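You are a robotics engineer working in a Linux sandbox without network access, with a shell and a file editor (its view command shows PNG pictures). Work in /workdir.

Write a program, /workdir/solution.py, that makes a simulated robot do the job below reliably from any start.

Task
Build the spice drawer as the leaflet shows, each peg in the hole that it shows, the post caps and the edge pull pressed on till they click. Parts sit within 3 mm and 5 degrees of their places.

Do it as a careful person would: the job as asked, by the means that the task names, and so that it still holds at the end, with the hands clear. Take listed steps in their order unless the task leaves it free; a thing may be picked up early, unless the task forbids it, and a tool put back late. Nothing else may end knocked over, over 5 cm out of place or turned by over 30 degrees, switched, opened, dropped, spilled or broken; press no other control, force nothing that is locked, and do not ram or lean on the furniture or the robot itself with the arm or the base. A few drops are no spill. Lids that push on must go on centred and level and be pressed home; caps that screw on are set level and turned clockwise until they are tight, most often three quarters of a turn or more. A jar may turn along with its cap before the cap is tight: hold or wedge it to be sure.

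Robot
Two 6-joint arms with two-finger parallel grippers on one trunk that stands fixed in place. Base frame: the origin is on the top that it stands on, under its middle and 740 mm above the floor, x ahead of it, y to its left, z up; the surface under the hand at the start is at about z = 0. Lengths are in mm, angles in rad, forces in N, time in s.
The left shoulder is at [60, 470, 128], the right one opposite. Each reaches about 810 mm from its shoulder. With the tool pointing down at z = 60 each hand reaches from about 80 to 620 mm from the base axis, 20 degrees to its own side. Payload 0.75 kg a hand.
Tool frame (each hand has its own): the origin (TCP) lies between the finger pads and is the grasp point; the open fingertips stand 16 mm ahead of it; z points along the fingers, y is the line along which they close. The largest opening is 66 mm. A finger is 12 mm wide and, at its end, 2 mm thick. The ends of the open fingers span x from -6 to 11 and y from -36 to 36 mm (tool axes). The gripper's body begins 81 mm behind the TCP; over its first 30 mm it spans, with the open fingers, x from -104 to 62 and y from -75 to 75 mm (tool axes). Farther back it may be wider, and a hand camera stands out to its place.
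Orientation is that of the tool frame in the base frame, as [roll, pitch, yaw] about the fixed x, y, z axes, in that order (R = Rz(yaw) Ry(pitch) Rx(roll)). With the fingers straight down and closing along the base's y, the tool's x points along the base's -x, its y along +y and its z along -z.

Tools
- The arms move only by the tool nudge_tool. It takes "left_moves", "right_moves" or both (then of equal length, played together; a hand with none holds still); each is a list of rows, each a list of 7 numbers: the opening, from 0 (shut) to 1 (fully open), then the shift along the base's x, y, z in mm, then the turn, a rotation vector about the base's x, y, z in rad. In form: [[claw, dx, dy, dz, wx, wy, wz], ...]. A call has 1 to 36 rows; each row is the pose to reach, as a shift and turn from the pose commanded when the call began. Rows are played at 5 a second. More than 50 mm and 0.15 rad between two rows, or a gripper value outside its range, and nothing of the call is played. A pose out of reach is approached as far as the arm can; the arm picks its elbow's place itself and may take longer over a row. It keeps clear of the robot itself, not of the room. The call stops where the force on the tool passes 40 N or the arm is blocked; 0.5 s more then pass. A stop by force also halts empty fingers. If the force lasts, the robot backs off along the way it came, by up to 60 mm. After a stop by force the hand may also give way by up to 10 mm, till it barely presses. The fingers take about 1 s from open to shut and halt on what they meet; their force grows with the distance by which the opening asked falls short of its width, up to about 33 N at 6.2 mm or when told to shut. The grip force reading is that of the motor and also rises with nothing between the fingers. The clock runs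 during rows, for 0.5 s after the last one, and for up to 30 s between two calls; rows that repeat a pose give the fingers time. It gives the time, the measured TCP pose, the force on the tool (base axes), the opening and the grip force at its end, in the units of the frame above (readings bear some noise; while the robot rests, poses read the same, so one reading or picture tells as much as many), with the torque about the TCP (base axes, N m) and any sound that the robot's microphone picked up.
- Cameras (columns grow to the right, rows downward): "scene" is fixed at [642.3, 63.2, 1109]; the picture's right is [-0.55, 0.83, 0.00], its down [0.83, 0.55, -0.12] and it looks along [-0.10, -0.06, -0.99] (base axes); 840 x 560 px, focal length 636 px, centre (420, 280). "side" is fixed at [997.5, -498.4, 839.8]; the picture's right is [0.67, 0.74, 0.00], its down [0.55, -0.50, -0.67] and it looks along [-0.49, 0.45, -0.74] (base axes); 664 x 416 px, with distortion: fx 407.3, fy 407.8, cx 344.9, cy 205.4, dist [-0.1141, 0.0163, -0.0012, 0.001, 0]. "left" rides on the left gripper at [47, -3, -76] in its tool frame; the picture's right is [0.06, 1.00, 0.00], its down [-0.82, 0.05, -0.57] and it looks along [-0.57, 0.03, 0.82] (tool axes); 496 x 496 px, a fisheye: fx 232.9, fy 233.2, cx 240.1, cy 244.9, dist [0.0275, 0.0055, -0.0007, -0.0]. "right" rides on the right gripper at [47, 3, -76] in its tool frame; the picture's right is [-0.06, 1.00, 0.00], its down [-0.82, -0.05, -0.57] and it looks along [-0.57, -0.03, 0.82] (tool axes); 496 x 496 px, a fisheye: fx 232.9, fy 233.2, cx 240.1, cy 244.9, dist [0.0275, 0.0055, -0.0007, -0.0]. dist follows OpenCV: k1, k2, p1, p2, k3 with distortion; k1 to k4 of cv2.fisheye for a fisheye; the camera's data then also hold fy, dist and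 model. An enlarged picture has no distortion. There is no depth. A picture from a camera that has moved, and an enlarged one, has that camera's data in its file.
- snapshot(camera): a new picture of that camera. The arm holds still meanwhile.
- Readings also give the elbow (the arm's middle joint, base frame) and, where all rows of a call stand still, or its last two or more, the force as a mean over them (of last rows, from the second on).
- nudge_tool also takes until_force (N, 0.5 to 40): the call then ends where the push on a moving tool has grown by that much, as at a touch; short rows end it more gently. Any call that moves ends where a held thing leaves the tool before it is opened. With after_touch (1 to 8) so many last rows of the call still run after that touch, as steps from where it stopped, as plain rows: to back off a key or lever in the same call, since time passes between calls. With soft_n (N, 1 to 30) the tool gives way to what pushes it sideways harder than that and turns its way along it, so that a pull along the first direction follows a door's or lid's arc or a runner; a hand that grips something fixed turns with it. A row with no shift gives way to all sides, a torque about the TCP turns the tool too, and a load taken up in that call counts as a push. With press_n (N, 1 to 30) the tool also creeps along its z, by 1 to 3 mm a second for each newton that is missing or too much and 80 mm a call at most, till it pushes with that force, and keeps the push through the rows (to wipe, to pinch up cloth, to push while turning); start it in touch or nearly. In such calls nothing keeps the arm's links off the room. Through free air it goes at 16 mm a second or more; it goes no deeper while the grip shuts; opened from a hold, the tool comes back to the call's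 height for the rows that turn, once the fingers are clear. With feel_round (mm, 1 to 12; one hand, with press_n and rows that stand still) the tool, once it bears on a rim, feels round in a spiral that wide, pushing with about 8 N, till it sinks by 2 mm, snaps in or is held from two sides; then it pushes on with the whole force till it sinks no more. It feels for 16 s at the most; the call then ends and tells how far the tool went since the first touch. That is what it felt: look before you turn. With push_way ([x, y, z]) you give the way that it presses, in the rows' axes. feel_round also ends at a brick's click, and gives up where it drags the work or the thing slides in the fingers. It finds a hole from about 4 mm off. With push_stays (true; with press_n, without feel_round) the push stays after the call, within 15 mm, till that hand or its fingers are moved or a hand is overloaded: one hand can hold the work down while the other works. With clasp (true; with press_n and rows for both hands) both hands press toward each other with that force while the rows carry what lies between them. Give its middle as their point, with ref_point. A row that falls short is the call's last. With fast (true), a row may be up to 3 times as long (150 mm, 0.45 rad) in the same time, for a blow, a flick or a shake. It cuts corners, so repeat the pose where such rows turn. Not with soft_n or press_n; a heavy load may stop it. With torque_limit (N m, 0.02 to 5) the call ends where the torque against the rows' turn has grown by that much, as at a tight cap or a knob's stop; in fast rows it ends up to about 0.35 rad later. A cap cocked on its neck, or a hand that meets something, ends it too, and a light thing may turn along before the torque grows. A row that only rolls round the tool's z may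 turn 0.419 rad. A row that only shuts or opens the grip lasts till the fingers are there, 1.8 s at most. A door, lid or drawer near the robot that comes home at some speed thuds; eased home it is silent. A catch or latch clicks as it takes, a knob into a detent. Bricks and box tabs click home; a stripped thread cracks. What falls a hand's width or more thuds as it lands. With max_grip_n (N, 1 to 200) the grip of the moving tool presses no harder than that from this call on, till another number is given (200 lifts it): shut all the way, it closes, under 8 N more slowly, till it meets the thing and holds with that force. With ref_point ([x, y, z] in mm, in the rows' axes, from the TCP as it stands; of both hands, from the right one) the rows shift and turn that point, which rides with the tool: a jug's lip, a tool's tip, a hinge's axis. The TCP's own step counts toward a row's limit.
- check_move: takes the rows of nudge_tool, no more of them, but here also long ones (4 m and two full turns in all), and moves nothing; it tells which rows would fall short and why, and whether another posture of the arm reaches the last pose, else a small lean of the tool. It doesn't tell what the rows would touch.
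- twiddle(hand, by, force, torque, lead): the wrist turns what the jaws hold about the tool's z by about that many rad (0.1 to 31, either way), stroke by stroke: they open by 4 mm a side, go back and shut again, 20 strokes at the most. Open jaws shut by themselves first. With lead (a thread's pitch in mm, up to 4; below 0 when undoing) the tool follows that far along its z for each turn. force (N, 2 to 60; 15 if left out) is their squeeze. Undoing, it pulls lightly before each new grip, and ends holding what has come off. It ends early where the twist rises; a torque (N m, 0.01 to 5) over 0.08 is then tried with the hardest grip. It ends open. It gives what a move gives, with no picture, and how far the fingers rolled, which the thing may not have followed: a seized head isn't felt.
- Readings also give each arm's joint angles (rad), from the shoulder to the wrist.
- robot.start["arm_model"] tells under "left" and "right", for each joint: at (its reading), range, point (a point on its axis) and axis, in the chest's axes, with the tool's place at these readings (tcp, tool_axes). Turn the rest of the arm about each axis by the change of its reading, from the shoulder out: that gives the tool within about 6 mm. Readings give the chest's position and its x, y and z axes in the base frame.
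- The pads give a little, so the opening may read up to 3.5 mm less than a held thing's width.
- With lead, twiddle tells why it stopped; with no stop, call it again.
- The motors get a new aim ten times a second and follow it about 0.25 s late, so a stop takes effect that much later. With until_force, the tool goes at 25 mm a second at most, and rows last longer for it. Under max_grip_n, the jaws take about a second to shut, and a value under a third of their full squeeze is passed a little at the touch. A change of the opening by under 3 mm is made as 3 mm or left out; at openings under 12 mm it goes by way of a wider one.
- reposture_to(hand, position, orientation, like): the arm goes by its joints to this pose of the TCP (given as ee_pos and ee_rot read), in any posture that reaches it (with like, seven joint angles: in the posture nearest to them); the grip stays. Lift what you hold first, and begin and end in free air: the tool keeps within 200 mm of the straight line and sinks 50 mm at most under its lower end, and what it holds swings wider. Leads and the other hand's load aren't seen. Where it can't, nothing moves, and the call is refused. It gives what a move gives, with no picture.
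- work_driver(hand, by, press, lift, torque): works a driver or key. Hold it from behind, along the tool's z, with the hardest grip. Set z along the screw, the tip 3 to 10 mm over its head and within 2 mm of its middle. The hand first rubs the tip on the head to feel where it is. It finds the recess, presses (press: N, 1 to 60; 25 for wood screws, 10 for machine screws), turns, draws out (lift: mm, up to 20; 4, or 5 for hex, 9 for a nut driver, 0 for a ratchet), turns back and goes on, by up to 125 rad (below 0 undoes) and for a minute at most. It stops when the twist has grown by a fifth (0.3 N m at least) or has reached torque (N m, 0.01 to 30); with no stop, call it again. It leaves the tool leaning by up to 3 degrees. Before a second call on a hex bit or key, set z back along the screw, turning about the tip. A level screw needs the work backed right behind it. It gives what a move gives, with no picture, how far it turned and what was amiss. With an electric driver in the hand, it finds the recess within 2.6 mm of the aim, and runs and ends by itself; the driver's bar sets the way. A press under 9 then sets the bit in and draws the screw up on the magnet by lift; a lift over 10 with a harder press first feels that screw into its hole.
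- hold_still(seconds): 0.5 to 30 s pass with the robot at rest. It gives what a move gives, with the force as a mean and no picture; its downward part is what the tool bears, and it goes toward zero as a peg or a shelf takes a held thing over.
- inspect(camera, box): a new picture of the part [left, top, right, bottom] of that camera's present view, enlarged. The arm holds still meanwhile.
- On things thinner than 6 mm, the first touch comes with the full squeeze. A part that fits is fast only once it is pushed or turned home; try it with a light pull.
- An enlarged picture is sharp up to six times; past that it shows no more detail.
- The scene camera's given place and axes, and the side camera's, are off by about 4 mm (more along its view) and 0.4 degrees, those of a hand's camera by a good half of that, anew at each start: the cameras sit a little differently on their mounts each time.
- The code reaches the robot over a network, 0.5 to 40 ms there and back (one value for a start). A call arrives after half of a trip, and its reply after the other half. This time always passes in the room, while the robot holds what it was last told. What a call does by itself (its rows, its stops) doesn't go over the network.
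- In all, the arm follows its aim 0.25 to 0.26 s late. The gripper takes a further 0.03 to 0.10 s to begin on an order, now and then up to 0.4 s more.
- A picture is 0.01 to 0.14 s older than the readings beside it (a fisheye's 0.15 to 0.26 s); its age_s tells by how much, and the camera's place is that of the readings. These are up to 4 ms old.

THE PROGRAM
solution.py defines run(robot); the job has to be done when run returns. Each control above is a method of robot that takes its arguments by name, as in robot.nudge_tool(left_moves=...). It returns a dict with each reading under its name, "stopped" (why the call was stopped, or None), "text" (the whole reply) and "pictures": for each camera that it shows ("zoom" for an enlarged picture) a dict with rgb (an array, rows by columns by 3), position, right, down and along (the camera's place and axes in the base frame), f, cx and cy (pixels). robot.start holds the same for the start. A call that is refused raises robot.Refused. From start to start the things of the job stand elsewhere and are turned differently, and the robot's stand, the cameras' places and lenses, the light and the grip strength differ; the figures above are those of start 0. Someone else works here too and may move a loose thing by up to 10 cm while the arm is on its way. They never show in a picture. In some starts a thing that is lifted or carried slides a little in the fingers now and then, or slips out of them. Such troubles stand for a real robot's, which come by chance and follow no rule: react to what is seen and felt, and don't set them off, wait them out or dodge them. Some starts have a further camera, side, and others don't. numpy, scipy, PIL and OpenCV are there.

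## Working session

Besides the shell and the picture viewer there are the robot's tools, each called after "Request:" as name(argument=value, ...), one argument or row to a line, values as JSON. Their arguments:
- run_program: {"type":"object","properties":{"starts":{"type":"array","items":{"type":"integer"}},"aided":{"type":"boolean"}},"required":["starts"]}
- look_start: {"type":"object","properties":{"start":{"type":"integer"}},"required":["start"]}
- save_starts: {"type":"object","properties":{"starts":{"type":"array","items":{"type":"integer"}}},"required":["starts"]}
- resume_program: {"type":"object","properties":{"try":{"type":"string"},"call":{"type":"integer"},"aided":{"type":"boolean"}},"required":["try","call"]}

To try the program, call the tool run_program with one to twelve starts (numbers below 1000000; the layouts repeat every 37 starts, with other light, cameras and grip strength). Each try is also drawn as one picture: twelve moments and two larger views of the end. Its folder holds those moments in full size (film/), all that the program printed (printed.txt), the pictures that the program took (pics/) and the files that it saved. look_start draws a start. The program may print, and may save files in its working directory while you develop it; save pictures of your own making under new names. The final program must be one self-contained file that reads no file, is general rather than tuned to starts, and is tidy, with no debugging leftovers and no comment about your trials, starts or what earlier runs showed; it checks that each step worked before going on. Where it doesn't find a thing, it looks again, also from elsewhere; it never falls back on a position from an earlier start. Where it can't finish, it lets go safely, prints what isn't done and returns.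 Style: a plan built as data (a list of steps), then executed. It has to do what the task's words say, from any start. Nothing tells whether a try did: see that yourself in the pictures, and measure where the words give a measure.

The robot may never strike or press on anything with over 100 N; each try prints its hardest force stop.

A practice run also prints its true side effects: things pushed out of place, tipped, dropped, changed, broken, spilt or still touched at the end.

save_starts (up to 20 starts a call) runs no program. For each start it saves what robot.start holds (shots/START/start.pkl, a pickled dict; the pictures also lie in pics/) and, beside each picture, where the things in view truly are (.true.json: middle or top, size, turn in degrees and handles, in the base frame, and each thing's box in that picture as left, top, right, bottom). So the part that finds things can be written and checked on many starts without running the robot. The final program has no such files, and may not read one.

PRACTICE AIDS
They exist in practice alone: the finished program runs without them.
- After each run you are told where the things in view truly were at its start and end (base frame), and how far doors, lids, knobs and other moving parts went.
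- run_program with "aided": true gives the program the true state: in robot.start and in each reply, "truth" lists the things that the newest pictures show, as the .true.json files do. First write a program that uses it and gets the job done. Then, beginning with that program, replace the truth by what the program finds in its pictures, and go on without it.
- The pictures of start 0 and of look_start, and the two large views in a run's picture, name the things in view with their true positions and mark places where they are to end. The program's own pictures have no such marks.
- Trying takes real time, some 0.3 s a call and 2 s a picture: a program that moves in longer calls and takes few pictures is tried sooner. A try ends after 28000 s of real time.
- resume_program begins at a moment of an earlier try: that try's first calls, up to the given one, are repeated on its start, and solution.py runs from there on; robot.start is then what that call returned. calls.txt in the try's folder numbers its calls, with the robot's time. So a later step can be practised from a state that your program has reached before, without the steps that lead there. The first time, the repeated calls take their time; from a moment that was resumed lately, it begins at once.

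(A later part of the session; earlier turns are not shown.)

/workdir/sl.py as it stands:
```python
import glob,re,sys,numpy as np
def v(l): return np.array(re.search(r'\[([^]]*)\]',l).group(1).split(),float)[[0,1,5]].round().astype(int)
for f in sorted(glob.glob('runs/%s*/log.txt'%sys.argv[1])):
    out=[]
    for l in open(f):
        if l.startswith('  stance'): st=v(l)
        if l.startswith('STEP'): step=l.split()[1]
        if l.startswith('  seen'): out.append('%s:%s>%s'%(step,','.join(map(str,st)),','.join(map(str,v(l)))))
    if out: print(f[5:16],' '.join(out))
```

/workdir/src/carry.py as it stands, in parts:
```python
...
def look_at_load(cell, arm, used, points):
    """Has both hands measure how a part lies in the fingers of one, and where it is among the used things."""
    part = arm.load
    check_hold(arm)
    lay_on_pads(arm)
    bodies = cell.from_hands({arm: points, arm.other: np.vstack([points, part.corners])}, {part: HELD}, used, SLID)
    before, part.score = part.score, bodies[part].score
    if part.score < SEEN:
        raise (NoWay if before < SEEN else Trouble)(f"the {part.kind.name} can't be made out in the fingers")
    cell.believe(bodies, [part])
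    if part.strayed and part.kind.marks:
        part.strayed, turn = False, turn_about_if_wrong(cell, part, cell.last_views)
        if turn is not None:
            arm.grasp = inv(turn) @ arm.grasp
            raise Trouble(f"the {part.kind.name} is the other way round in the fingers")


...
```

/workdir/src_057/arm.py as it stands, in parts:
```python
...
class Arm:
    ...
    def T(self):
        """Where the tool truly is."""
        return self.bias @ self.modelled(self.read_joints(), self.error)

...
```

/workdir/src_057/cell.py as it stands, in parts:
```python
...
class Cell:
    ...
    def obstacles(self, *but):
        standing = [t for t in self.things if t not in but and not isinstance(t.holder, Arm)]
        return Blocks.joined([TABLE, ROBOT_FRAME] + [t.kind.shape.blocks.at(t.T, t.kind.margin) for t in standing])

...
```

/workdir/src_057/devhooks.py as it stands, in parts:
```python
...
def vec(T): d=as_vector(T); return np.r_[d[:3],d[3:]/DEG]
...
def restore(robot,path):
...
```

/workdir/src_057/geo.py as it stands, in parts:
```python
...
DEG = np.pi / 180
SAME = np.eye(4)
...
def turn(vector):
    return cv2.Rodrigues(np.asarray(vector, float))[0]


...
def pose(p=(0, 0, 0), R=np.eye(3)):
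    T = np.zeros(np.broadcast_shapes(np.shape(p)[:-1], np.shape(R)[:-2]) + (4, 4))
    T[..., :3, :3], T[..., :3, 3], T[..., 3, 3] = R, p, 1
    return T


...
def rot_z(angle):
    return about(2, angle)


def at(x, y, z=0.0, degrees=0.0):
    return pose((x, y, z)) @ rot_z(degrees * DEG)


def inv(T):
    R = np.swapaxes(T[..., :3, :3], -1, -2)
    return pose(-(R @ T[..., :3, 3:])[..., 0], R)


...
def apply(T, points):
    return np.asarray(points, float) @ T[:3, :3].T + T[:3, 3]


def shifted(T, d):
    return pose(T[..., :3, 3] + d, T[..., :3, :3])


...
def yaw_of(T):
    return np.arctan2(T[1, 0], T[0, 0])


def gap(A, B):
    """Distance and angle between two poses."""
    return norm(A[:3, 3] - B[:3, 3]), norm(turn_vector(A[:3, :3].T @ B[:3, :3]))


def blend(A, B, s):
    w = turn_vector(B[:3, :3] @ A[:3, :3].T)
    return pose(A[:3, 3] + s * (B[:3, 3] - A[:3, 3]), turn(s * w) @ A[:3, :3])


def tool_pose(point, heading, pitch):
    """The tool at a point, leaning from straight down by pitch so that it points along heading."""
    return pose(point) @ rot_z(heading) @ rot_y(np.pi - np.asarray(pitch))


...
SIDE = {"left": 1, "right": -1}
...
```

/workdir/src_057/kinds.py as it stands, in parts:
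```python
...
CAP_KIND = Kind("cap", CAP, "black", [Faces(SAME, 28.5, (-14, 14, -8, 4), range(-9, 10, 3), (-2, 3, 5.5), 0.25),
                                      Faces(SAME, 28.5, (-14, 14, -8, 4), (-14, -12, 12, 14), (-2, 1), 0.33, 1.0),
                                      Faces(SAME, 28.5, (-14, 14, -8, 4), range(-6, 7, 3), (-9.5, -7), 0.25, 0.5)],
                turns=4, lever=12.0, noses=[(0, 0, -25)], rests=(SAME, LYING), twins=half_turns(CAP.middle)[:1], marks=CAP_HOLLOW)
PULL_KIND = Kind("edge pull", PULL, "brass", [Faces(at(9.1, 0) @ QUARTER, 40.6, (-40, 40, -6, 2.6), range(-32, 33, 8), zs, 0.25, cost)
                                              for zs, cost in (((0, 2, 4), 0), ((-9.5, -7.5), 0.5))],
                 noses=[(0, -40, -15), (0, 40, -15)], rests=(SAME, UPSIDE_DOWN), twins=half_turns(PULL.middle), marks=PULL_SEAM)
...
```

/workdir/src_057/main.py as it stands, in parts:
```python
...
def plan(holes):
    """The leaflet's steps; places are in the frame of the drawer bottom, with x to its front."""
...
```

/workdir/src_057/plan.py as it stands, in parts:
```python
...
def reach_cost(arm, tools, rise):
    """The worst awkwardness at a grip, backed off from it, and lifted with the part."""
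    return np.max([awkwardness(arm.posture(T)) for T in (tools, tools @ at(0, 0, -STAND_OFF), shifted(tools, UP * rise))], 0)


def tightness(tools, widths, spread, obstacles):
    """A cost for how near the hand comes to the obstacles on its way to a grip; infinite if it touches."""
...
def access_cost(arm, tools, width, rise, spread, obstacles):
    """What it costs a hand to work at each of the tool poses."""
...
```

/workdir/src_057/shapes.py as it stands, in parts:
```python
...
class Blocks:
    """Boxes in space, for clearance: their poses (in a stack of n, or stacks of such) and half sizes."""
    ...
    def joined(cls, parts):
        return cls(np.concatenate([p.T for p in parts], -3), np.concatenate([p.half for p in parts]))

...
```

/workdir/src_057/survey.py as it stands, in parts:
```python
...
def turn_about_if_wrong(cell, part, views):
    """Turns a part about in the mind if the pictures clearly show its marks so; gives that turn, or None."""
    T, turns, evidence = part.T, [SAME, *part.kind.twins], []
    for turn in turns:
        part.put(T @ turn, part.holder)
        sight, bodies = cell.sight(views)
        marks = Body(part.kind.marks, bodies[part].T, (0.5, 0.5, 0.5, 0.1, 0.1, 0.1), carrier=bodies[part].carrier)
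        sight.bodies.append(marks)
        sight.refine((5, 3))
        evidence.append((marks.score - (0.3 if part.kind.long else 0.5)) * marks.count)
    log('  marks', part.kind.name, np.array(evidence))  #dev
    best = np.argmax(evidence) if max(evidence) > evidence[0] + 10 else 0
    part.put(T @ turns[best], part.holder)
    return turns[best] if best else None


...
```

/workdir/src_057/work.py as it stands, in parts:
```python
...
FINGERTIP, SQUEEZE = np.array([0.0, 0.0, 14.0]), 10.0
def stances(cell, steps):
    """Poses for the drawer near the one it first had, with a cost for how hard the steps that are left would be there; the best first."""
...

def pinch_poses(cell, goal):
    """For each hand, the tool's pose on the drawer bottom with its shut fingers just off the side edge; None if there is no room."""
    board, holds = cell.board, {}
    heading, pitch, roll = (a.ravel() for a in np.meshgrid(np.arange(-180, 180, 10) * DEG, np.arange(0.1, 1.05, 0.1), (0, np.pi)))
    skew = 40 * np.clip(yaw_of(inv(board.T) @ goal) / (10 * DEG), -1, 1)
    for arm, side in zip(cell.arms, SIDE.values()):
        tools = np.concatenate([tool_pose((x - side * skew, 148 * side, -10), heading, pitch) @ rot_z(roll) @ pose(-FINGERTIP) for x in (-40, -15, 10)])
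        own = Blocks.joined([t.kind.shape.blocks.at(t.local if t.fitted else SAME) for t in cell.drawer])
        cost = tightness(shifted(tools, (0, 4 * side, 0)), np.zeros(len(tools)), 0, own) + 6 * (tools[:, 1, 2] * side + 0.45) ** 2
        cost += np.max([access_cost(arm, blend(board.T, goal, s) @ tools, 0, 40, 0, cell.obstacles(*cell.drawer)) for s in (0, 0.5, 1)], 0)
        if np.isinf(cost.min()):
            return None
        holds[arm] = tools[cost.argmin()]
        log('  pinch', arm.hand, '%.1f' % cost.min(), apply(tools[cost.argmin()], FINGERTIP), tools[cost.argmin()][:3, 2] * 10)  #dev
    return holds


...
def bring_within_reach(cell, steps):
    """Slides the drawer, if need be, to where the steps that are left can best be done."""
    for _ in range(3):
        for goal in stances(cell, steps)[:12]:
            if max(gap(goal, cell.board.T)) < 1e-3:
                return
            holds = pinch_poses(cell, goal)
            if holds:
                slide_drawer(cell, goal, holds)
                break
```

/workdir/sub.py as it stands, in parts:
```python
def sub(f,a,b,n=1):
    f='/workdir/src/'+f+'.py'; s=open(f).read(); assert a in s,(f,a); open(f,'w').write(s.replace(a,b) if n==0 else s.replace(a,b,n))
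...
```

```bash
cd /workdir && for k in post cap 'edge pull' 'oak' 'back' 'ribbed' 'long'; do echo "== $k"; grep -h "marks $k" runs/05[4-7]*/log.txt | sed 's/.*\[/[/' | tr -s ' ' | tr '\n' ' ' | cut -c1-1500; echo; done; ./py sl.py 057 | tail -30 | cut -c1-200
```

```text
== post
[48.5 -0. 45.6 92.3] [76.3 44.6 -0. -0. ] [94.3 72.3 -0. 8.2] [ 37.3 -0. -13.7 15.7] [26.7 -0. 30.3 56.7] [40.9 -0. 20.8 22.8] [26.5 2.8 0.9 20.6] [ 60.9 -20.3 -122.8 -68.8] [ 39.2 -0. -11.7 28.3] [-45.6 -7.1 -0. -38.5] [ 0.5 -61.2 -62.2 1.1] [138.9 93.8 -64.2 -41.3] [40.8 -0. 22.3 62.5] [95.3 95.5 -0. -0. ] [103.1 60.2 -0. 69.2] 

== cap
[ -0. -29.8] [-0. -2.7] [ -0. -24.8] [-0. 1.3] [-0. 22.7] [-10.8 -0. ] [ -0. -11.3] [ -0. -21.] [-0. 6.2] [-0. -6.7] [ -0. -34.] [-0. -5.] [-0. 24.] [ -0. -34.] [-0. -3.5] [-0. -7.1] [-0. -5.9] [ -0. -29.3] [ -0. -37.4] [ -0. -27.8] [-0. -6.8] [-0. 12.2] [ -0. -23.8] [ -0. -31.7] [ -0. -32.2] [-0. 11.] [-0. -0.5] [ -0. -26.1] [ -0. -34.8] [-0. -9.9] [-0. 4.7] [-0. 20.4] [ -0. -18.9] [-8. -4.5] [ -0. -15.] [-0. 9.1] [ -0. -18.1] [ -0. -13.6] [-0. 1.5] [ -0. -16.5] [ -0. -24.2] [ -0. -15.8] [ -0. -29.] [ -0. -21.5] [ -0. -15.5] 

== edge pull
[23.8 34.6 32.5 23.5] [ 22.8 -0.2 22.2 -22.5] [-0. -0. -0. -0.] [ 76.5 -8.1 -23.1 -74.4] [ 22.3 -0.5 -1. -26. ] [ 34.8 24.2 -0.8 -36.3] [ -5.1 -24.9 -39.3 -18.2] [ -5.5 -23.8 -37.1 -20.1] [ -5.3 -23. -38.5 -17.3] [ -5.2 -23.9 -12.4 -19.3] [ -3.9 -22.4 -39. -18.5] [ -8.8 -27.4 -35.2 -20.8] [ -4.5 -10.9 -13.4 -6.4] [ -5.6 -22.9 -38.6 -18.7] [ 52.3 29.6 -51.7 -25.4] [48.4 24.6 -3.4 11.5] 

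== oak
[24.2 -3.5 15.3 -0. ] [ -0. -20.9 -0. -5.2] [ -0. -10.5 -0.9 -4.2] [-0. -4.8 -0.5 -6.4] [ -0. -17.9 -0. -17.6] [ -0. -21.9 -0. -10. ] [-1. 18.9 -1.4 12. ] [ -0. -16.8 -0. -17.7] [ 3. -9.3 2. -6.8] [ -0. -21.7 -0. -3.3] [ -0. -22. -0. -10.9] [ -0.5 -10.4 -0. -11.8] [ -0. -16.7 -0. -17.1] [ -0. -21.5 -0. -9.7] [-0.8 19.3 -1.8 9.9] [-0. -4.8 -0.4 -4. ] [13.1 -5.3 -2.9 1.4] [-0. -4.1 -0.6 -4.5] [24. -1.6 3.8 -0. ] [ -0. -18.9 -0. -18.2] [ -0. -13. -0. -18.7] [-0. 4. 1.1 0.8] [ -0. -14.8 -0. -16.8] [ -0. -14.7 -0. -4. ] [ 0.2 3.1 -0.5 1.9] [ -0. -18.7 -0. -17.9] [ 4. -3.7 4.4 -0.8] [ -0. -20.1 -0. -18.5] [ -0. -21.7 -0. -5.1] [-5.8 -0. -9.1 -0. ] [ -0. -13. 1.1 -13.1] [-0. 14.1 1.9 14.6] [21.1 -3. 14.4 -0. ] [-0. 12.8 -1.9 20.2] [ 24.2 -9.8 18.5 -14.5] [ 8.9 -6.6 8.4 -13.4] [ 5.5 -5.3 11.1 -14.8] [ 7.7 -7.9 6.9 -13.4] [ 5.3 -7.2 8.9 -14.4] [ 10.7 -6.4 11.6 -13.2] [ 7. -6.5 2.2 -13.7] [ 7. -7.1 8.9 -12.5] [ -0. -10.3 -0.3 -9.8] [ 5.4 -14.6 11. -8.4] [ 41.5 -10.1 55.5 -14. ] [-0. 11.9 -0. 12.5] [ 6.2 -6.2 16.2 -3.4] [ 10.7 -13.3 24.5 -20.8] [ 7.7 -6.3 16.5 -3.5] [84.9 -3.2 23.4 -0.5] [ 0.6 9.1 -0.5 11.9] [15.2 -6.4 5.5 -9.1] [ 54.9 -12.9 18.6 -23.3] 

== back
[-0. -1.8 -0.2 0.1] [-9.2 10.5 -4.8 11.8] [17.8 5.3 13.7 -4.6] [51.4 5.1 40.1 -0. ] 

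== ribbed
[18.7 -3.8 21.7 -1.3] [ 36.2 -17.8 4.6 -5.9] [136. 6.4 41.2 2.2] [ 2.4 -46. -0. -47.7] 

== long
[ 8.6 -4.2 3.7 -2.7] [ 9.2 -1.9 11. -4.6] [ 55.6 -0.5 21.4 -10.1] [ 15.5 -37.8 7.7 -29.5] 

057_start12 1:-30,1,-3>14,0,1
057_start12 1:-30,-12,-6>26,-4,-8 1:-16,3,6>2,2,0
057_start12 1:-33,-20,-15>13,9,3 1:-4,-8,-6>4,1,1 1:-4,-1,-1>3,2,-1
057_start13 1:-30,-2,-9>24,-6,-7 1:-25,3,7>24,-6,-7 1:-25,3,7>24,-6,-7 10:-25,3,7>4,0,-1
057_start13 1:-29,-15,3>7,2,1
057_start13 1:-30,-12,-3>8,2,0
057_start13 1:-30,2,12>15,0,0
057_start13 1:-30,3,-12>3,1,0
057_start13 1:-29,-14,3>5,1,0
057_start13 1:-29,-14,-21>12,8,5 1:-12,-6,-2>12,7,2 1:-16,5,-2>2,0,-2
```

```bash
cd /workdir && grep -n "stance\|pinch\|TROUBLE\|STEP\|lay aside\|follow drawer" runs/057_start129/log.txt | sed -n 1,60p | cut -c1-170
```

```text
9:  follow drawer bottom 0.89 [-0. -0. -0. -0. -0. -0.] from home [-0. -0. -0. -0. -0. -0.]
42:  follow drawer bottom 0.89 [-0.  0. -0. -0. -0. -0.] from home [-0. -0. -0. -0. -0. -0.]
54:  follow drawer bottom 0.89 [ 0.  0. -0. -0. -0.  0.] from home [-0. -0. -0. -0. -0. -0.]
58:STEP 0 the caps laid out
60:  follow drawer bottom 0.89 [-0.  0. -0. -0. -0. -0.] from home [-0. -0. -0. -0. -0. -0.]
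66:  follow drawer bottom 0.83 [-0.  0. -0. -0. -0.  0.] from home [-0. -0. -0. -0. -0.  0.]
72:  follow drawer bottom 0.89 [ 0. -0. -0. -0. -0. -0.] from home [-0. -0. -0. -0. -0. -0.]
78:  follow drawer bottom 0.87 [-0.   0.1 -0.  -0.  -0.  -0. ] from home [-0.  0. -0. -0. -0. -0.]
84:  follow drawer bottom 0.89 [ 0.  -0.1 -0.  -0.  -0.   0. ] from home [-0. -0. -0. -0. -0. -0.]
86:STEP 1 the drawer bottom within reach
87:  stance [-30.   -0.8   0.    0.    0.   -9. ] 7.5 room 10.0 as is 54.6
88:  pinch left 0.2 [ 21. 148. -10.] [ 0.7 -3.8 -9.2]
89:  pinch right 1.3 [ -76. -148.  -10.] [ 1.   2.8 -9.6]
93:TROUBLE things aren't where they were call 148
99:  follow drawer bottom 0.91 [-4.6 58.9 -0.  -0.  -0.  -0.2] from home [-4.6 58.9 -0.  -0.  -0.  -0.2]
109:  stance [-24.8 -71.8   0.    0.    0.   -8.8] 8.3 room 9.4 as is 53.3
110:  stance [-15.9 -35.5   0.    0.    0.  -14.8] 9.1 room 10.0 as is 54.1
111:  stance [-15.9 -35.5   0.    0.    0.  -14.8] 7.6 room 10.0 as is 53.8
113:STEP 2 the peg at (-66, 64) on the drawer bottom
115:  follow drawer bottom 0.91 [ 0.  0. -0. -0. -0.  0.] from home [-4.6 58.9 -0.  -0.  -0.  -0.2]
147:STEP 3 the peg at (-22, 30) on the drawer bottom
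149:  follow drawer bottom 0.88 [-0.  0. -0. -0. -0.  0.] from home [-4.6 58.9 -0.  -0.  -0.  -0.2]
174:STEP 4 the peg at (22, 98) on the drawer bottom
176:  follow drawer bottom 0.86 [-0.  0. -0. -0. -0.  0.] from home [-4.6 58.9 -0.  -0.  -0.  -0.2]
199:STEP 5 the peg at (66, 30) on the drawer bottom
201:  follow drawer bottom 0.85 [-0.  0.  0. -0. -0.  0.] from home [-4.7 59.  -0.  -0.  -0.  -0.2]
224:STEP 6 the post at (108, -128) on the drawer bottom
226:  follow drawer bottom 0.83 [-0. -0.  0. -0. -0.  0.] from home [-4.7 59.  -0.  -0.  -0.  -0.2]
261:STEP 7 the post at (108, 128) on the drawer bottom
263:  follow drawer bottom 0.82 [-0.  0. -0. -0. -0. -0.] from home [-4.7 59.  -0.  -0.  -0.  -0.2]
286:STEP 8 the post at (-108, -128) on the drawer bottom
288:  follow drawer bottom 0.80 [-0.   0.1  0.  -0.  -0.   0.1] from home [-4.7 59.1 -0.  -0.  -0.  -0.1]
314:STEP 9 the post at (-108, 128) on the drawer bottom
316:  follow drawer bottom 0.82 [-0.   0.1  0.  -0.  -0.  -0.1] from home [-4.8 59.1 -0.  -0.  -0.  -0.2]
345:STEP 10 the drawer within reach
346:  stance [-15.8 -35.7   0.    0.    0.   12.2] 6.8 room 10.0 as is 39.5
347:  stance [-24.7 -72.   -0.    0.    0.   -8.8] 6.8 room 9.4 as is 53.3
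348:  stance [-25.1 -60.    0.    0.    0.   -8.8] 6.8 room 10.0 as is 39.1
350:STEP 11 the ribbed side panel at (0, -128) on the drawer bottom
352:  follow drawer bottom 0.82 [ 0. -0.  0. -0. -0.  0.] from home [-4.7 59.1 -0.  -0.  -0.  -0.1]
397:STEP 12 the plain side panel at (0, 128) on the drawer bottom
399:  follow drawer bottom 0.78 [-0.1  0.1 -0.  -0.  -0.  -0. ] from home [-4.8 59.3 -0.  -0.  -0.  -0.2]
447:STEP 13 the oak front panel at (108, 0) on the drawer bottom
449:  follow drawer bottom 0.81 [-0.  -0.1 -0.  -0.  -0.  -0. ] from home [-4.8 59.2 -0.  -0.  -0.  -0.2]
453:  lay aside oak front panel 16 -0.642575805029798
458:  stance [-15.6 -35.7   0.    0.    0.  -14.8] 8.6 room 10.0 as is 53.6
459:  stance [-24.9 -60.   -0.    0.    0.   -8.8] 8.1 room 10.0 as is 53.3
460:  stance [-15.6 -35.7   0.    0.    0.  -14.8] 8.1 room 10.0 as is 53.9
461:TROUBLE there is no way to get the oak front panel to its place call 819
464:  follow drawer bottom 0.81 [ 0.  0. -0. -0. -0.  0.] from home [-4.8 59.2 -0.  -0.  -0.  -0.2]
474:  follow drawer bottom 0.81 [ 0. -0. -0. -0. -0.  0.] from home [-4.8 59.2 -0.  -0.  -0.  -0.2]
475:  lay aside oak front panel 16 -0.642575805029798
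480:  stance [-24.7 -72.   -0.    0.    0.   -8.8] 7.9 room 9.2 as is 53.3
481:  stance [-15.7 -35.8   0.    0.    0.  -14.8] 7.7 room 10.0 as is 53.4
482:  stance [-15.7 -35.8   0.    0.    0.  -14.8] 8.0 room 10.0 as is 53.7
483:TROUBLE there is no way to get the oak front panel to its place call 848
486:  follow drawer bottom 0.81 [-0.  0. -0. -0. -0. -0.] from home [-4.8 59.2 -0.  -0.  -0.  -0.2]
496:  follow drawer bottom 0.81 [-0.  0. -0. -0. -0.  0.] from home [-4.8 59.2 -0.  -0.  -0.  -0.2]
497:  lay aside oak front panel 16 -0.642575805029798
502:  stance [-25.4 -48.    0.    0.    0.   -8.8] 9.5 room 10.0 as is 53.6
```

```bash
cd /workdir && ls runs/057_start131 | head -40 | tr '\n' ' '; cat runs/057_start131/printed.txt | head; grep -n "stance\|pinch\|TROUBLE\|follow drawer" runs/057_start131/log.txt | sed -n 1,30p | cut -c1-170; cat hk.py | head -30
```

```text
calls.txt cp_00.pkl cp_01.pkl cp_02.pkl cp_03.pkl cp_04.pkl cp_05.pkl cp_06.pkl cp_07.pkl cp_08.pkl cp_09.pkl cp_10.pkl cp_11.pkl cp_12.pkl cp_13.pkl cp_14.pkl cp_15.pkl cp_16.pkl cp_17.pkl cp_18.pkl cp_19.pkl cp_20.pkl cp_21.pkl cp_22.pkl film film.png log.txt misses.pkl pics printed.txt seen solution.py Trying again, as things aren't where they were.
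Trying again, as the oak front panel is the other way round in the fingers.
Trying again, as the edge pull didn't slip over its seat.
Trying again, as the edge pull didn't slip over its seat.
Trying again, as the edge pull didn't slip over its seat.
Trying again, as the edge pull didn't go home.
Trying again, as the edge pull can't be fitted as it lies in the fingers.
Trying again, as the edge pull didn't slip over its seat.
Trying again, as the edge pull didn't slip over its seat.
, in pull_on
10:  follow drawer bottom 0.86 [ 0. -0. -0.  0. -0. -0.] from home [ 0. -0. -0.  0. -0. -0.]
34:  follow drawer bottom 0.86 [-0. -0. -0.  0. -0.  0.] from home [ 0. -0. -0.  0. -0. -0.]
45:  follow drawer bottom 0.86 [-0. -0. -0.  0. -0.  0.] from home [ 0. -0. -0.  0. -0.  0.]
51:  follow drawer bottom 0.86 [-0.  0. -0.  0. -0.  0.] from home [ 0. -0. -0.  0. -0.  0.]
57:  follow drawer bottom 0.83 [-0.  0. -0. -0. -0. -0.] from home [-0.  0. -0.  0. -0. -0.]
63:  follow drawer bottom 0.85 [ 0. -0. -0.  0. -0.  0.] from home [ 0. -0. -0.  0. -0. -0.]
69:  follow drawer bottom 0.81 [-0. -0. -0.  0. -0.  0.] from home [-0. -0. -0.  0. -0.  0.]
75:  follow drawer bottom 0.86 [ 0.  0. -0.  0. -0. -0.] from home [ 0. -0. -0.  0. -0. -0.]
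78:  stance [-26.  -28.2   0.   -0.    0.  -21. ] 36.2 room 10.0 as is 85.2
79:  pinch left 1.6 [  0. 148. -10.] [ 4.9 -2.8 -8.3]
80:  pinch right 0.9 [ -80. -148.  -10.] [  0.   1. -10.]
83:TROUBLE things aren't where they were call 145
89:  follow drawer bottom 0.93 [-43.1 -29.1   0.    0.    0.    0.3] from home [-43.1 -29.1  -0.    0.   -0.    0.3]
98:  stance [0. 0. 0. 0. 0. 0.] 21.0 room 10.0 as is 21.0
102:  follow drawer bottom 0.92 [ 0. -0. -0.  0.  0. -0.] from home [-43.1 -29.1  -0.    0.   -0.    0.3]
129:  follow drawer bottom 0.90 [ 0.  0.  0.  0. -0.  0.] from home [-43.1 -29.1  -0.    0.   -0.    0.3]
156:  follow drawer bottom 0.88 [-0.  0.  0.  0. -0. -0.] from home [-43.1 -29.1  -0.    0.   -0.    0.3]
205:  follow drawer bottom 0.87 [-0.  0.  0.  0. -0.  0.] from home [-43.1 -29.1  -0.    0.   -0.    0.3]
237:  follow drawer bottom 0.86 [-0.  0.  0.  0. -0.  0.] from home [-43.2 -29.   -0.    0.   -0.    0.3]
272:  follow drawer bottom 0.84 [-0. -0.  0.  0. -0. -0.] from home [-43.2 -29.1  -0.    0.   -0.    0.3]
300:  follow drawer bottom 0.84 [-0.  0.  0.  0. -0.  0.] from home [-43.2 -29.   -0.    0.   -0.    0.3]
329:  follow drawer bottom 0.81 [-0. -0.  0.  0. -0.  0.] from home [-43.2 -29.1  -0.    0.   -0.    0.3]
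355:  stance [0. 0. 0. 0. 0. 0.] 17.9 room 10.0 as is 17.9
359:  follow drawer bottom 0.81 [-0.  0.  0.  0. -0. -0.] from home [-43.2 -29.   -0.    0.   -0.    0.3]
406:  follow drawer bottom 0.81 [-0.   0.1 -0.  -0.  -0.  -0. ] from home [-43.3 -28.9  -0.    0.   -0.    0.3]
452:  follow drawer bottom 0.82 [-0.  -0.1 -0.   0.  -0.  -0. ] from home [-43.3 -29.   -0.    0.   -0.    0.3]
464:TROUBLE the oak front panel is the other way round in the fingers call 857
467:  follow drawer bottom 0.81 [-0. -0. -0.  0. -0.  0.] from home [-43.3 -29.   -0.    0.   -0.    0.3]
477:  follow drawer bottom 0.81 [ 0. -0. -0.  0. -0. -0.] from home [-43.3 -29.   -0.    0.   -0.    0.3]
526:  follow drawer bottom 0.79 [-0.4 -0.3  0.   0.  -0.  -0. ] from home [-43.7 -29.2  -0.    0.   -0.    0.3]
import re,glob,sys,numpy as np
np.set_printoptions(precision=1,suppress=True,linewidth=200)
def v(l): return np.array(re.search(r'\[([^]]*)\]',l).group(1).split(),float)
for f in sorted(glob.glob('runs/%s*/log.txt'%sys.argv[1])):
    step=None; out={}
    for l in open(f):
        if l.startswith('STEP'): step=l.split()[1]+l.split()[3][0]
        t=l.split()[0] if l.strip() else ''
        if t in('down','drawn','level','back'):
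            p=v(l); out.setdefault(step,[]).append('%s%.0f/%.1f'%(t[0] if t!='drawn' else 'w',p[0] if step[-1]=='e' else np.hypot(*p[:2]),p[2]))
        if t=='SNAG' and step in out: out[step].append('SNAG')
        if 'heard: snap' in l and step in out: out[step].append('*')
    for k,o in out.items():
        if len(sys.argv)<3 or k[-1]==sys.argv[2]: print(f[14:16],k,' '.join(o))
```

```bash
cd /workdir && cat > /tmp/a.py <<'E'
from rp import *
cell,extra=restore(None,'runs/057_start129/cp_10.pkl')
steps=plan(extra['holes'])
rest=[s for s in steps[11:23]]
for t in cell.things:
    if not t.fitted and t.holder is None: print(t.kind.name, t.T[:3,3], yaw_of(t.T)/DEG)
print('home',cell.home[:3,3],yaw_of(cell.home)/DEG)
goals=stances(cell,rest)[:12]
board=cell.board
heading, pitch, roll = (a.ravel() for a in np.meshgrid(np.arange(-180, 180, 10) * DEG, np.arange(0.1, 1.05, 0.1), (0, np.pi)))
for goal in goals[:6]:
    skew = 40 * np.clip(yaw_of(inv(board.T) @ goal) / (10 * DEG), -1, 1)
    print(vec(inv(board.T)@goal))
    for arm, side in zip(cell.arms, SIDE.values()):
        tools = np.concatenate([tool_pose((x - side * skew, 148 * side, -10), heading, pitch) @ rot_z(roll) @ pose(-FINGERTIP) for x in (-40, -15, 10)])
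        own = Blocks.joined([t.kind.shape.blocks.at(t.local if t.fitted else SAME) for t in cell.drawer])
        c0 = tightness(shifted(tools, (0, 4 * side, 0)), np.zeros(len(tools)), 0, own)
        cs=[access_cost(arm, blend(board.T, goal, s) @ tools, 0, 40, 0, cell.obstacles(*cell.drawer)) for s in (0, 0.5, 1)]
        rs=[reach_cost(arm, blend(board.T, goal, s) @ tools, 40) for s in (0, 0.5, 1)]
        print('  ',arm.hand,[np.isfinite(c+c0).sum() for c in cs],[np.isfinite(c+c0).sum() for c in rs],np.isfinite(np.max(cs,0)+c0).sum())
E
./py /tmp/a.py 2>&1 | tail -40
```

```text
drawer bottom [474.8   9.2  22. ] -1.6461955727447526
leaflet [293.1 -42.4  -5.1] -2.532035152264209
rack [ 525.1 -340.9    9. ] -0.022199417064823822
tray [509.9 269.8  19. ] 0.04296063476687417
cap [ 500.1 -500.1    8.1] -0.03390518561494562
cap [ 258.5 -499.3    8.1] -0.08913188044837929
oak front panel [ 311.5 -400.7    0.4] -67.73220686023
home [478.  -50.1  22. ] -1.4948707138172197
[-24.7 -72.   -0.    0.    0.   -8.8]
   left [np.int64(0), np.int64(399), np.int64(360)] [np.int64(585), np.int64(565), np.int64(505)] 0
   right [np.int64(206), np.int64(171), np.int64(129)] [np.int64(615), np.int64(613), np.int64(596)] 79
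[-25.1 -60.    0.    0.    0.   -8.8]
   left [np.int64(0), np.int64(394), np.int64(378)] [np.int64(585), np.int64(568), np.int64(533)] 0
   right [np.int64(206), np.int64(182), np.int64(145)] [np.int64(615), np.int64(611), np.int64(598)] 93
[-15.4 -47.7   0.    0.    0.  -14.8]
   left [np.int64(0), np.int64(374), np.int64(301)] [np.int64(589), np.int64(556), np.int64(447)] 0
   right [np.int64(205), np.int64(203), np.int64(190)] [np.int64(616), np.int64(604), np.int64(588)] 114
[-15.1 -59.7  -0.    0.    0.  -14.8]
   left [np.int64(0), np.int64(383), np.int64(284)] [np.int64(589), np.int64(551), np.int64(423)] 0
   right [np.int64(205), np.int64(190), np.int64(177)] [np.int64(616), np.int64(602), np.int64(595)] 106
[ -5.4 -47.4  -0.    0.    0.  -17.8]
   left [np.int64(0), np.int64(358), np.int64(220)] [np.int64(589), np.int64(525), np.int64(353)] 0
   right [np.int64(205), np.int64(203), np.int64(197)] [np.int64(616), np.int64(605), np.int64(593)] 116
[-15.8 -35.7   0.    0.    0.  -14.8]
   left [np.int64(0), np.int64(343), np.int64(314)] [np.int64(589), np.int64(560), np.int64(464)] 0
   right [np.int64(205), np.int64(209), np.int64(207)] [np.int64(616), np.int64(604), np.int64(591)] 127
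```

```bash
cd /workdir && grep -n "^BOTTOM\|^TRAY\|^RACK\|^LEAFLET\|^PULL" -A2 src/shapes.py | cut -c1-220 | head -40; for f in runs/0{3,4,5}*/log.txt; do awk -v f=$f '/follow drawer bottom/{s=$0; sub(/^[^[]*\[/,"",s); sub(/\].*/,"",s); n=split(s,a," "); if (a[1]*a[1]+a[2]*a[2]>1600) print f, step, s} /^STEP/{step=$2}' $f; done | head -30; ls -d runs/0{3,4,5}* | wc -l
```

```text
191:TRAY_ROW = (-81, -27, 27, 81)
192:RACK_SLOTS = [(-150, 8.7)] + [(x, 3.6) for x in (-100, -50, 0, 50, 100)]
193-
194:BOTTOM = Shape([box(-120, 120, -140, 140, -14.8, 0)], round_holes=[(x, y, 0, 4.75) for x, y in HOLES],
195-               square_holes=[(x, y, 0, 6.3) for x, y in SOCKETS])
196:TRAY = Shape([box(-135, 135, -110, 110, -14, 0)], round_holes=[(-30, y, 0, 4.75) for y in TRAY_ROW],
197-             square_holes=[(-100, y, 0, 6.3) for y in TRAY_ROW])
198:RACK = Shape([box(-175, 125, -110, 110, -9, 0)] + [box(x + s * half, x + s * (half + 8), y - 19.6, y + 19.6, 0, 19.6)
199-                                                    for x, half in RACK_SLOTS for y in (-75, 75) for s in (-1, 1)])
200:LEAFLET = Shape([box(-3, 0, -210, 210, 0, 300)], spacing=2.0)
201-PEG = Shape(rods=[(8.9, 0, 53.3), (7.35, 53.3, 55), (4.45, -11.2, 0)], spacing=0.5)
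202-POST = Shape([box(-5, 11, -11, 5, 0, 80), box(-11, -5, -11, -3.5, 0, 80), box(-11, -3.5, 3.5, 11, 0, 80), box(3.5, 11, 5, 11, 0, 80),
--
207:PULL = Shape([box(x0, x1, -40, 40, z0, z1) for x0, x1, z0, z1 in [(-11.2, 11.17, 0.03, 2.6), (11.23, 29.4, 0.03, 2.6), (-11.2, -8.5, -9.8, -0.03),
208-                                                                  (8.5, 11.2, -9.8, -0.03), (27, 29.4, -6, -0.03)]], rounding=0.5, spacing=0.5)
209:PULL_SEAM = Lines([[(x, y, z) for y in (-37, 37)] for x, z in ((11.2, 2.65), (8.5, -9.85), (11.2, -9.85))])
210-FRONT = Shape([box(-116.5, 116.5, -8, 8, 0, NOTCH_HEIGHT), box(-116.5, -41, -8, 8, NOTCH_HEIGHT, 70), box(41, 116.5, -8, 8, NOTCH_HEIGHT, 70),
211-               box(-122.5, 122.5, -3, 3, 0, 65)] + rib_pairs([0], 8))
runs/057_start129/log.txt 1 -4.6 58.9 -0.  -0.  -0.  -0.2
runs/057_start131/log.txt 1 -43.1 -29.1   0.    0.    0.    0.3
95
```

```bash
cd /workdir && cat > /tmp/e.py <<'E'
from sub import *
sub('survey','''    """Turns a part about in the mind if the pictures clearly show its marks so; gives that turn, or None."""
    T, turns, evidence = part.T, [SAME, *part.kind.twins], []
''','''    """Turns a part about in the mind if the pictures clearly show its marks so; gives that turn, or None.
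    A part that is held, or a panel that stands, is taken to be the right way up."""
    upright = isinstance(part.holder, Arm) or part.kind.long and part.T[2, 2] > 0.9
    T, turns, evidence = part.T, [SAME, *(turn for turn in part.kind.twins if turn[2, 2] > 0 or not upright)], []
''')
sub('survey','''max(evidence) > evidence[0] + 10 else 0''','''max(evidence) > evidence[0] + (15 if part.kind is CAP_KIND else 10) else 0''')
sub('carry','''    if part.strayed and part.kind.marks:
        part.strayed, turn = False,''','''    if part.strayed and part.kind.marks and part.kind not in (CAP_KIND, PULL_KIND):
        part.strayed, turn = False,''')
sub('work','''def pinch_poses(cell, goal):
    """For each hand, the tool's pose on the drawer bottom with its shut fingers just off the side edge; None if there is no room."""''','''def pinch_poses(cell, goal, middle):
    """For each hand, the tool's pose on the drawer bottom with its shut fingers just off the side edge, about so far
    in front of the middle; None if there is no room."""''')
sub('work','''        tools = np.concatenate([tool_pose((x - side * skew, 148 * side, -10), heading, pitch) @ rot_z(roll) @ pose(-FINGERTIP) for x in (-40, -15, 10)])
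''','''        xs = np.clip(middle - side * skew + np.array([-25, 0, 25]), -110, 110)
        tools = np.concatenate([tool_pose((x, 148 * side, -10), heading, pitch) @ rot_z(roll) @ pose(-FINGERTIP) for x in xs])
''')
sub('work','''        for goal in stances(cell, steps)[:12]:
            if max(gap(goal, cell.board.T)) < 1e-3:
                return
            holds = pinch_poses(cell, goal)
''','''        for goal, middle in itertools.product(stances(cell, steps)[:12], (-15, -70, 45, -130)):
            if max(gap(goal, cell.board.T)) < 1e-3:
                return
            holds = pinch_poses(cell, goal, middle)
''')
E
./py /tmp/e.py; cat > /tmp/a.py <<'E'
from rp import *
import time
cell,extra=restore(None,'runs/057_start129/cp_10.pkl')
steps=plan(extra['holes'])
rest=[s for s in steps[11:23]]
goals=stances(cell,rest)[:12]
for goal in goals[:4]:
  for m in (-15,-70,45,-130):
    t=time.time(); h=pinch_poses(cell,goal,m); print(vec(inv(cell.board.T)@goal),m,h and [apply(x,FINGERTIP) for x in h.values()],'%.1f'%(time.time()-t))
E
./py /tmp/a.py 2>&1 | tail -40; sed -n 140,152p runs/057_start129/calls.txt | cut -c1-120; cat src/devhooks.py | cut -c1-200 | head -60
```

```text
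[-24.7 -72.   -0.    0.    0.   -8.8] -15 None 0.4
[-24.7 -72.   -0.    0.    0.   -8.8] -70 None 0.5
[-24.7 -72.   -0.    0.    0.   -8.8] 45 None 0.3
[-24.7 -72.   -0.    0.    0.   -8.8] -130 None 0.5
[-25.1 -60.    0.    0.    0.   -8.8] -15 None 0.4
[-25.1 -60.    0.    0.    0.   -8.8] -70 None 0.5
[-25.1 -60.    0.    0.    0.   -8.8] 45 None 0.3
[-25.1 -60.    0.    0.    0.   -8.8] -130 None 0.6
[-15.4 -47.7   0.    0.    0.  -14.8] -15 None 0.4
[-15.4 -47.7   0.    0.    0.  -14.8] -70 None 0.5
[-15.4 -47.7   0.    0.    0.  -14.8] 45 None 0.3
[-15.4 -47.7   0.    0.    0.  -14.8] -130 None 0.5
[-15.1 -59.7  -0.    0.    0.  -14.8] -15 None 0.4
[-15.1 -59.7  -0.    0.    0.  -14.8] -70 None 0.5
[-15.1 -59.7  -0.    0.    0.  -14.8] 45 None 0.3
[-15.1 -59.7  -0.    0.    0.  -14.8] -130 None 0.6
140 263.5 s nudge_tool
141 268.1 s nudge_tool
142 268.2 s snapshot
143 268.2 s inspect
144 272.2 s nudge_tool
145 273.6 s nudge_tool
146 278.8 s nudge_tool
147 278.8 s snapshot
148 278.8 s inspect
149 279.6 s inspect
150 281.0 s nudge_tool
151 282.4 s nudge_tool
152 283.1 s reposture_to

import pickle, os, time, traceback
np.set_printoptions(precision=1, suppress=True, linewidth=220)
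LOG=open(os.environ.get('DEVLOG','log.txt'),'w'); T0=time.time(); CALLS=[0]; SHOT=[0]; PICDIR=os.environ.get('DEVPIC','seen'); os.makedirs(PICDIR,exist_ok=True)
TRUTH=[]
def log(*a): print(*a,file=LOG,flush=True)
def vec(T): d=as_vector(T); return np.r_[d[:3],d[3:]/DEG]
def called(name,arguments,reply):
    CALLS[0]+=1
    if reply.get('truth'): TRUTH[:]=reply['truth']
    extra=[l[:260] for l in reply['text'].split('\n') if l.strip() and not l.startswith(('left_','right_','time','chest','Picture','picture'))]
    if name not in('snapshot','inspect') and (reply.get('stopped') or any(k in reply['text'] for k in('heard','short'))): log('   !',CALLS[0],name,[e for e in extra if 'joints allow' not in e])
def overlay(sight,view,scale=1):
    im=np.ascontiguousarray((255*(view.rgb[...,::-1]/255.)**.7).astype(np.uint8))
    if scale!=1: im=cv2.resize(im,None,fx=scale,fy=scale,interpolation=cv2.INTER_CUBIC)
    for b in sight.bodies:
        if not b.used: continue
        P,D=sight.outline(b,view,6/scale)
        if not len(P): continue
        _,uv,n=sight.normals(b,view,P,D); pl,st=sight.steps(view,uv,n,3)
        for p,o in zip(uv,((st>FAINT*1.5)&(np.abs(pl)<1.3)).any(1)):
            q=np.round((p+.5)*scale-.5).astype(int); im[q[1]:q[1]+2,q[0]:q[0]+2]=(0,255,0) if o else (255,0,255)
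    return im
def shown(tag,sight,bodies,free,cell):
    SHOT[0]+=1; ims=[overlay(sight,v,1 if v.width>600 or len(sight.views)>2 else 1.3) for v in sight.views]
    ims=[np.pad(i,((0,max(j.shape[0] for j in ims)-i.shape[0]),(0,0),(0,0))) for i in ims]
    cv2.imwrite('%s/%03d.jpg'%(PICDIR,SHOT[0]),np.hstack(ims),[1,85])
    txt=[]
    for t,b in bodies.items():
        if isinstance(t,str):
            if b.sigma is not None: txt.append('cam%s %s'%(t[0],vec(inv(cell.eye(t))@b.T)))
        elif b.used and t is None: txt.append('%.2f/%d %s'%(b.score,b.count,vec(b.T)))
        elif b.used and b.count:
            s='%s %.2f/%d'%(t.kind.name.split()[0],b.score,b.count)
            if t not in free and t.kind is not BOTTOM_KIND and (b.score>.4 or b.count<40): continue
            if t in free:
                before=inv(t.holder.camera_in_tool)@t.local if b.carrier else t.T; s+=' %s'%vec(inv(before@b.pivot)@b.T@b.pivot)
                s+=truly(t,b.placed)
            txt.append(s)
    log('  #%d'%SHOT[0],tag,*txt)
KINDS={k.name:k for k in list(globals().values()) if isinstance(k,Kind)}
ARM_KEYS='mount error sightings bias aim meant aim_known trim push lead claw load_width grasp'.split()
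def snapshot_state(cell):
    def ref(h): return None if h is None else h.hand if isinstance(h,Arm) else cell.things.index(h)
    return dict(strayed=[t.strayed for t in cell.things],things=[(t.kind.name,t.local,ref(t.holder),t.fitted) for t in cell.things],board=ref(cell.board),scene=cell.scene,wood=cell.wood,home=cell.home
        now={k:v for k,v in cell.link.now.items() if k not in('pictures','text','arm_model','truth')},
        lenses={k:dict(v.__dict__,cache={},rgb=None) for k,v in cell.link.lenses.items()},
        arms={h:dict({k:getattr(a,k) for k in ARM_KEYS},load=ref(a.load)) for h,a in zip(SIDE,cell.arms)})
def checkpoint(cell,tag,**extra):
    pickle.dump(dict(snapshot_state(cell),extra=extra),open('cp_%s.pkl'%tag,'wb'))
    log('== checkpoint',tag,'call',CALLS[0],'robot time',cell.link.now['time'],'real %.0f'%(time.time()-T0),'cpu %.0f'%time.process_time())
def dump(cell,views,free,used,offsets):
    if os.environ.get('DEVLOG'): return
    import hashlib; ix=cell.things.index
    pickle.dump(dict(snapshot_state(cell),views=[dict(v.__dict__,cache={},rgb=hashlib.md5(np.ascontiguousarray(v.rgb).tobytes()).hexdigest()) for v in views],
        free={ix(t):s for t,s in free.items()},used=[ix(t) for t in used],offsets=next((k for k,v in globals().items() if v is offsets and v is not None),None)),open('%s/%03d.pkl'%(PICDIR,SHOT[0]+1),'
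def restore(robot,path):
    d=pickle.load(open(path,'rb')); cell=Cell.__new__(Cell); L=cell.link=Link.__new__(Link); L.robot=robot; L.clicks=0; L.now=dict(robot.start if robot else d['now']); L.lenses={}
    for k,v in d['lenses'].items(): L.lenses[k]=View.__new__(View); L.lenses[k].__dict__.update(v)
    cell.arms=[Arm(L,h) for h in SIDE]; arms=dict(zip(SIDE,cell.arms)); cell.arms[0].other,cell.arms[1].other=cell.arms[::-1]; cell.scene,cell.wood,cell.random=d['scene'],d['wood'],np.random.default_r
```

```bash
cd /workdir && grep "== checkpoint" runs/057_start129/log.txt | head -12 | cut -c1-60; sed -n 95,262p src/arm.py
```

```text
== checkpoint 00 call 62 robot time 96.9 real 216 cpu 39
== checkpoint 01 call 139 robot time 255.8 real 400 cpu 56
== checkpoint 02 call 166 robot time 292.7 real 533 cpu 96
== checkpoint 03 call 230 robot time 412.9 real 693 cpu 111
== checkpoint 04 call 282 robot time 492.7 real 817 cpu 126
== checkpoint 05 call 333 robot time 575.4 real 939 cpu 145
== checkpoint 06 call 383 robot time 650.0 real 1042 cpu 157
== checkpoint 07 call 462 robot time 769.5 real 1208 cpu 178
== checkpoint 08 call 509 robot time 840.3 real 1335 cpu 194
== checkpoint 09 call 560 robot time 920.0 real 1461 cpu 209
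== checkpoint 10 call 620 robot time 1010.7 real 1598 cpu 22
== checkpoint 11 call 620 robot time 1010.7 real 1647 cpu 25
        return self.mount @ small_pose(self.error[9:])

    @property
    def camera(self):
        return self.T @ self.camera_in_tool

    @property
    def shapes(self):
        """The hand and the links, each with its pose."""
        hand = Shape(finger_boxes(self.width + 1) + HAND_BODY, spacing=1e3)
        return [(hand, self.T), *zip(LINKS, link_poses(self.shoulder, self.read_joints() + self.error[:6]))]

    def joints_for(self, T):
        """What the joints read with the tool truly at T."""
        return self.posture(inv(self.bias) @ T) - self.error[:6]

    def learn(self, camera, spread):
        """Takes in where the camera was seen to be, and fits the errors of the readings anew."""
        floor = np.diag(np.r_[0.5, 0.5, 0.5, np.full(3, 0.12 * DEG)] ** 2)
        self.sightings.append((self.read_joints(), inv(camera), np.linalg.cholesky(np.linalg.inv(spread + floor)).T))
        read, back, weight = (np.array(column) for column in zip(*self.sightings))

        def misses(error):
            D = back @ self.modelled(read, error) @ self.mount @ small_pose(error[9:])
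            return np.einsum("nij,nj->ni", weight, np.c_[D[:, :3, 3], turn_vector(D[:, :3, :3])])

        for _ in range(2):
            r = misses(self.error)
            J = np.stack([(misses(self.error + d) - r) * 1e3 for d in np.diag(self.ERROR_SPREAD * 1e-3)], -1)
            w = 1 / (1 + (r ** 2).sum(1) / 20) if len(r) > 4 else np.ones(len(r))
            H = np.einsum("n,nij,nik->jk", w, J, J) + np.eye(15)
            g = np.einsum("n,nij,ni->j", w, J, r) + self.error / self.ERROR_SPREAD
            self.error = self.error - np.linalg.solve(H, g) * self.ERROR_SPREAD

    def correct(self, camera):
        """Makes up, for moves nearby, what is left between the model and where the camera was seen to be."""
        self.bias = squared_up(camera @ inv(self.modelled(self.read_joints(), self.error) @ self.camera_in_tool))

    def levers(self, q, force, point):
        """The torque in each joint of a force at a point of the tool."""
        return np.r_[force, np.cross(forward(self.base, q)[:3, :3] @ point, force)] @ jacobian(q)

    def slack(self, q):
        """How far weight pulls each joint past its aim, and how far friction lets it stand off from there."""
        lever = self.levers(q, -UP, (0, 0, -130)) / 1000
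        sag = (self.SAG[0] + self.SAG[1] * lever) / 1000 + self.trim
        if self.load:
            shape = self.load.kind.shape
            sag += self.levers(q, -UP * shape.weight, apply(self.load.local, shape.middle)) / self.STIFFNESS
        return sag, (self.FRICTION[0] + self.FRICTION[1] * np.abs(lever)) / 1000

    def rows(self, aims):
        start, poses = forward(self.base, self.aim), forward(self.base, np.array(aims))
        return np.c_[np.full(len(poses), self.claw), poses[:, :3, 3] - start[:3, 3], turn_vector(poses[:, :3, :3] @ start[:3, :3].T)].tolist()

    def lose_aim(self):
        """After a stop the robot takes the place where the arm stands for its aim."""
        self.aim, self.push, self.aim_known = self.read_joints(), np.zeros(6), False
        self.stand()

    def renew_aim(self):
        """In free air, gives the arm an aim that is known again."""
        if not self.aim_known:
            aim = self.read_joints() - self.slack(self.read_joints())[0]
            T = forward(self.base, aim)
            self.link.call("reposture_to", hand=self.hand, position=T[:3, 3].tolist(),
                           orientation=Rotation.from_matrix(T[:3, :3]).as_euler("xyz").tolist())
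            self.aim, self.aim_known = aim, True
            self.stand()

    def play(self, aims):
        return play(self.link, {self: aims})

    def aims_along(self, path, forces=(0, 0, 0), point=(0, 0, 0)):
        """Aims that lead each joint along the path by as much as friction holds it back, with a point of the tool pushing, eased in."""
        aims, before = [], self.push
        for i, (q, force) in enumerate(zip(path, np.broadcast_to(forces, (len(path), 3)))):
            sag, friction = self.slack(q)
            self.push = before + (self.levers(q, force, point) / self.STIFFNESS - before) * min(1, (i + 1) / min(4, len(path)))
            self.lead = np.clip(self.lead + 4 * (q - self.meant), -friction, friction)
            self.meant = q
            aims.append(np.clip(q + self.lead + self.push - sag, JOINT_LOW, JOINT_HIGH))
        return aims

    def line(self, poses, speed):
        """Joint angles, a row apart, along straight lines from where the arm is meant to be through the poses."""
        way = [self.bias @ self.modelled(self.meant, self.error)]
        for goal in poses:
            start = way[-1]
            distance, angle = gap(start, goal)
            count = int(max(1, np.ceil(distance / speed), np.ceil(angle / min(0.12, speed / 150))))
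            way += [blend(start, goal, (i + 1) / count) for i in range(count)]
        return self.joints_for(np.array(way[1:]))

    def glide(self, path):
        """Follows joint angles through free air, and trims the sag by where the arm comes to rest."""
        aims = self.aims_along(path)
        if not self.play(aims + aims[-1:]):
            raise Trouble(f"a move of the {self.hand} arm was cut short ({self.link.now['stopped']})")
        miss = self.read_joints() - self.meant
        missed(self, miss)  #dev
        shortfall = norm((jacobian(self.meant) @ miss)[:3])
        self.aim_known &= shortfall < 9
        if shortfall > 18:
            self.lose_aim()
            raise Trouble(f"the {self.hand} arm fell short")
        self.trim = 0.9 * self.trim + 0.2 * np.clip(miss, -0.01, 0.01)
        self.stand()

    def stand(self):
        """Takes the place where the arm stands for the one that is meant."""
        self.meant = self.read_joints()
        sag, friction = self.slack(self.meant)
        self.lead = np.clip(self.aim - self.push + sag - self.meant, -friction, friction)

    def go(self, *poses, speed=25.0):
        self.glide(self.line(poses, speed))

    def swing(self, *postures):
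        """Goes through the joint angles, straight in joint space and easing at each."""
        path = [self.meant]
        for q in postures:
            count = int(np.abs((q - path[-1]) * [1, 1, 0.8, 0.6, 0.6, 0.6]).max() / 0.06) + 3
            path += list(path[-1] + (q - path[-1]) * (1 - np.cos(np.linspace(0, np.pi, count + 1)[1:, None])) / 2)
        self.glide(path[1:])

    def bear(self, poses, force, point, speed=3.0):
        """Goes through poses with a point of the tool pushing by a force; says whether it ran to the end."""
        path = list(self.line(poses, speed))
        return self.play(self.aims_along(path + path[-1:] * max(1, 4 - len(path)), force, point))

    def give(self, point):
        """The matrix that tells how far a point of the tool gives to a force."""
        J = np.array([self.levers(self.meant, axis, point) for axis in np.eye(3)])
        return J / self.STIFFNESS @ J.T

    def slack_aims(self, weight=0.0):
        """Aims that take the strain off the arm where it stands, but for a weight with which it bears down."""
        self.stand()
        self.lead = np.zeros(6)
        return self.aims_along([self.meant] * 4, -UP * weight)

    def relax(self, weight=0.0):
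        self.play(self.slack_aims(weight))

    def grip(self, width, rows=1):
        self.claw = min(1.0, width / 66)
        self.play([self.aim] * rows)


def play(link, aims):
    """Sends the arms' joint aims together, a row for each and more where they lie far apart; says whether all were played."""
    arms, steps = list(aims), []
    way = np.array([[arm.aim, *aims[arm]] for arm in arms]).transpose(1, 0, 2)
    for last, aim in zip(way, way[1:]):
        distance, angle = np.max([gap(forward(arm.base, a), forward(arm.base, b)) for arm, a, b in zip(arms, last, aim)], 0)
        steps += list(np.linspace(last, aim, int(max(distance / 42, angle / 0.13)) + 2)[1:])
    for first in range(0, len(steps), 36):
        batch = dict(zip(arms, np.transpose(steps[first:first + 36], (1, 0, 2))))
        reply = link.call("nudge_tool", **{arm.hand + "_moves": arm.rows(batch[arm]) for arm in arms})
        for arm in arms:
            arm.aim = batch[arm][-1]
            arm.aim_known &= f"{arm.hand} hand out of reach" not in reply["text"]
            if reply["stopped"]:
                arm.lose_aim()
        if reply["stopped"]:
            return False
    return True
```

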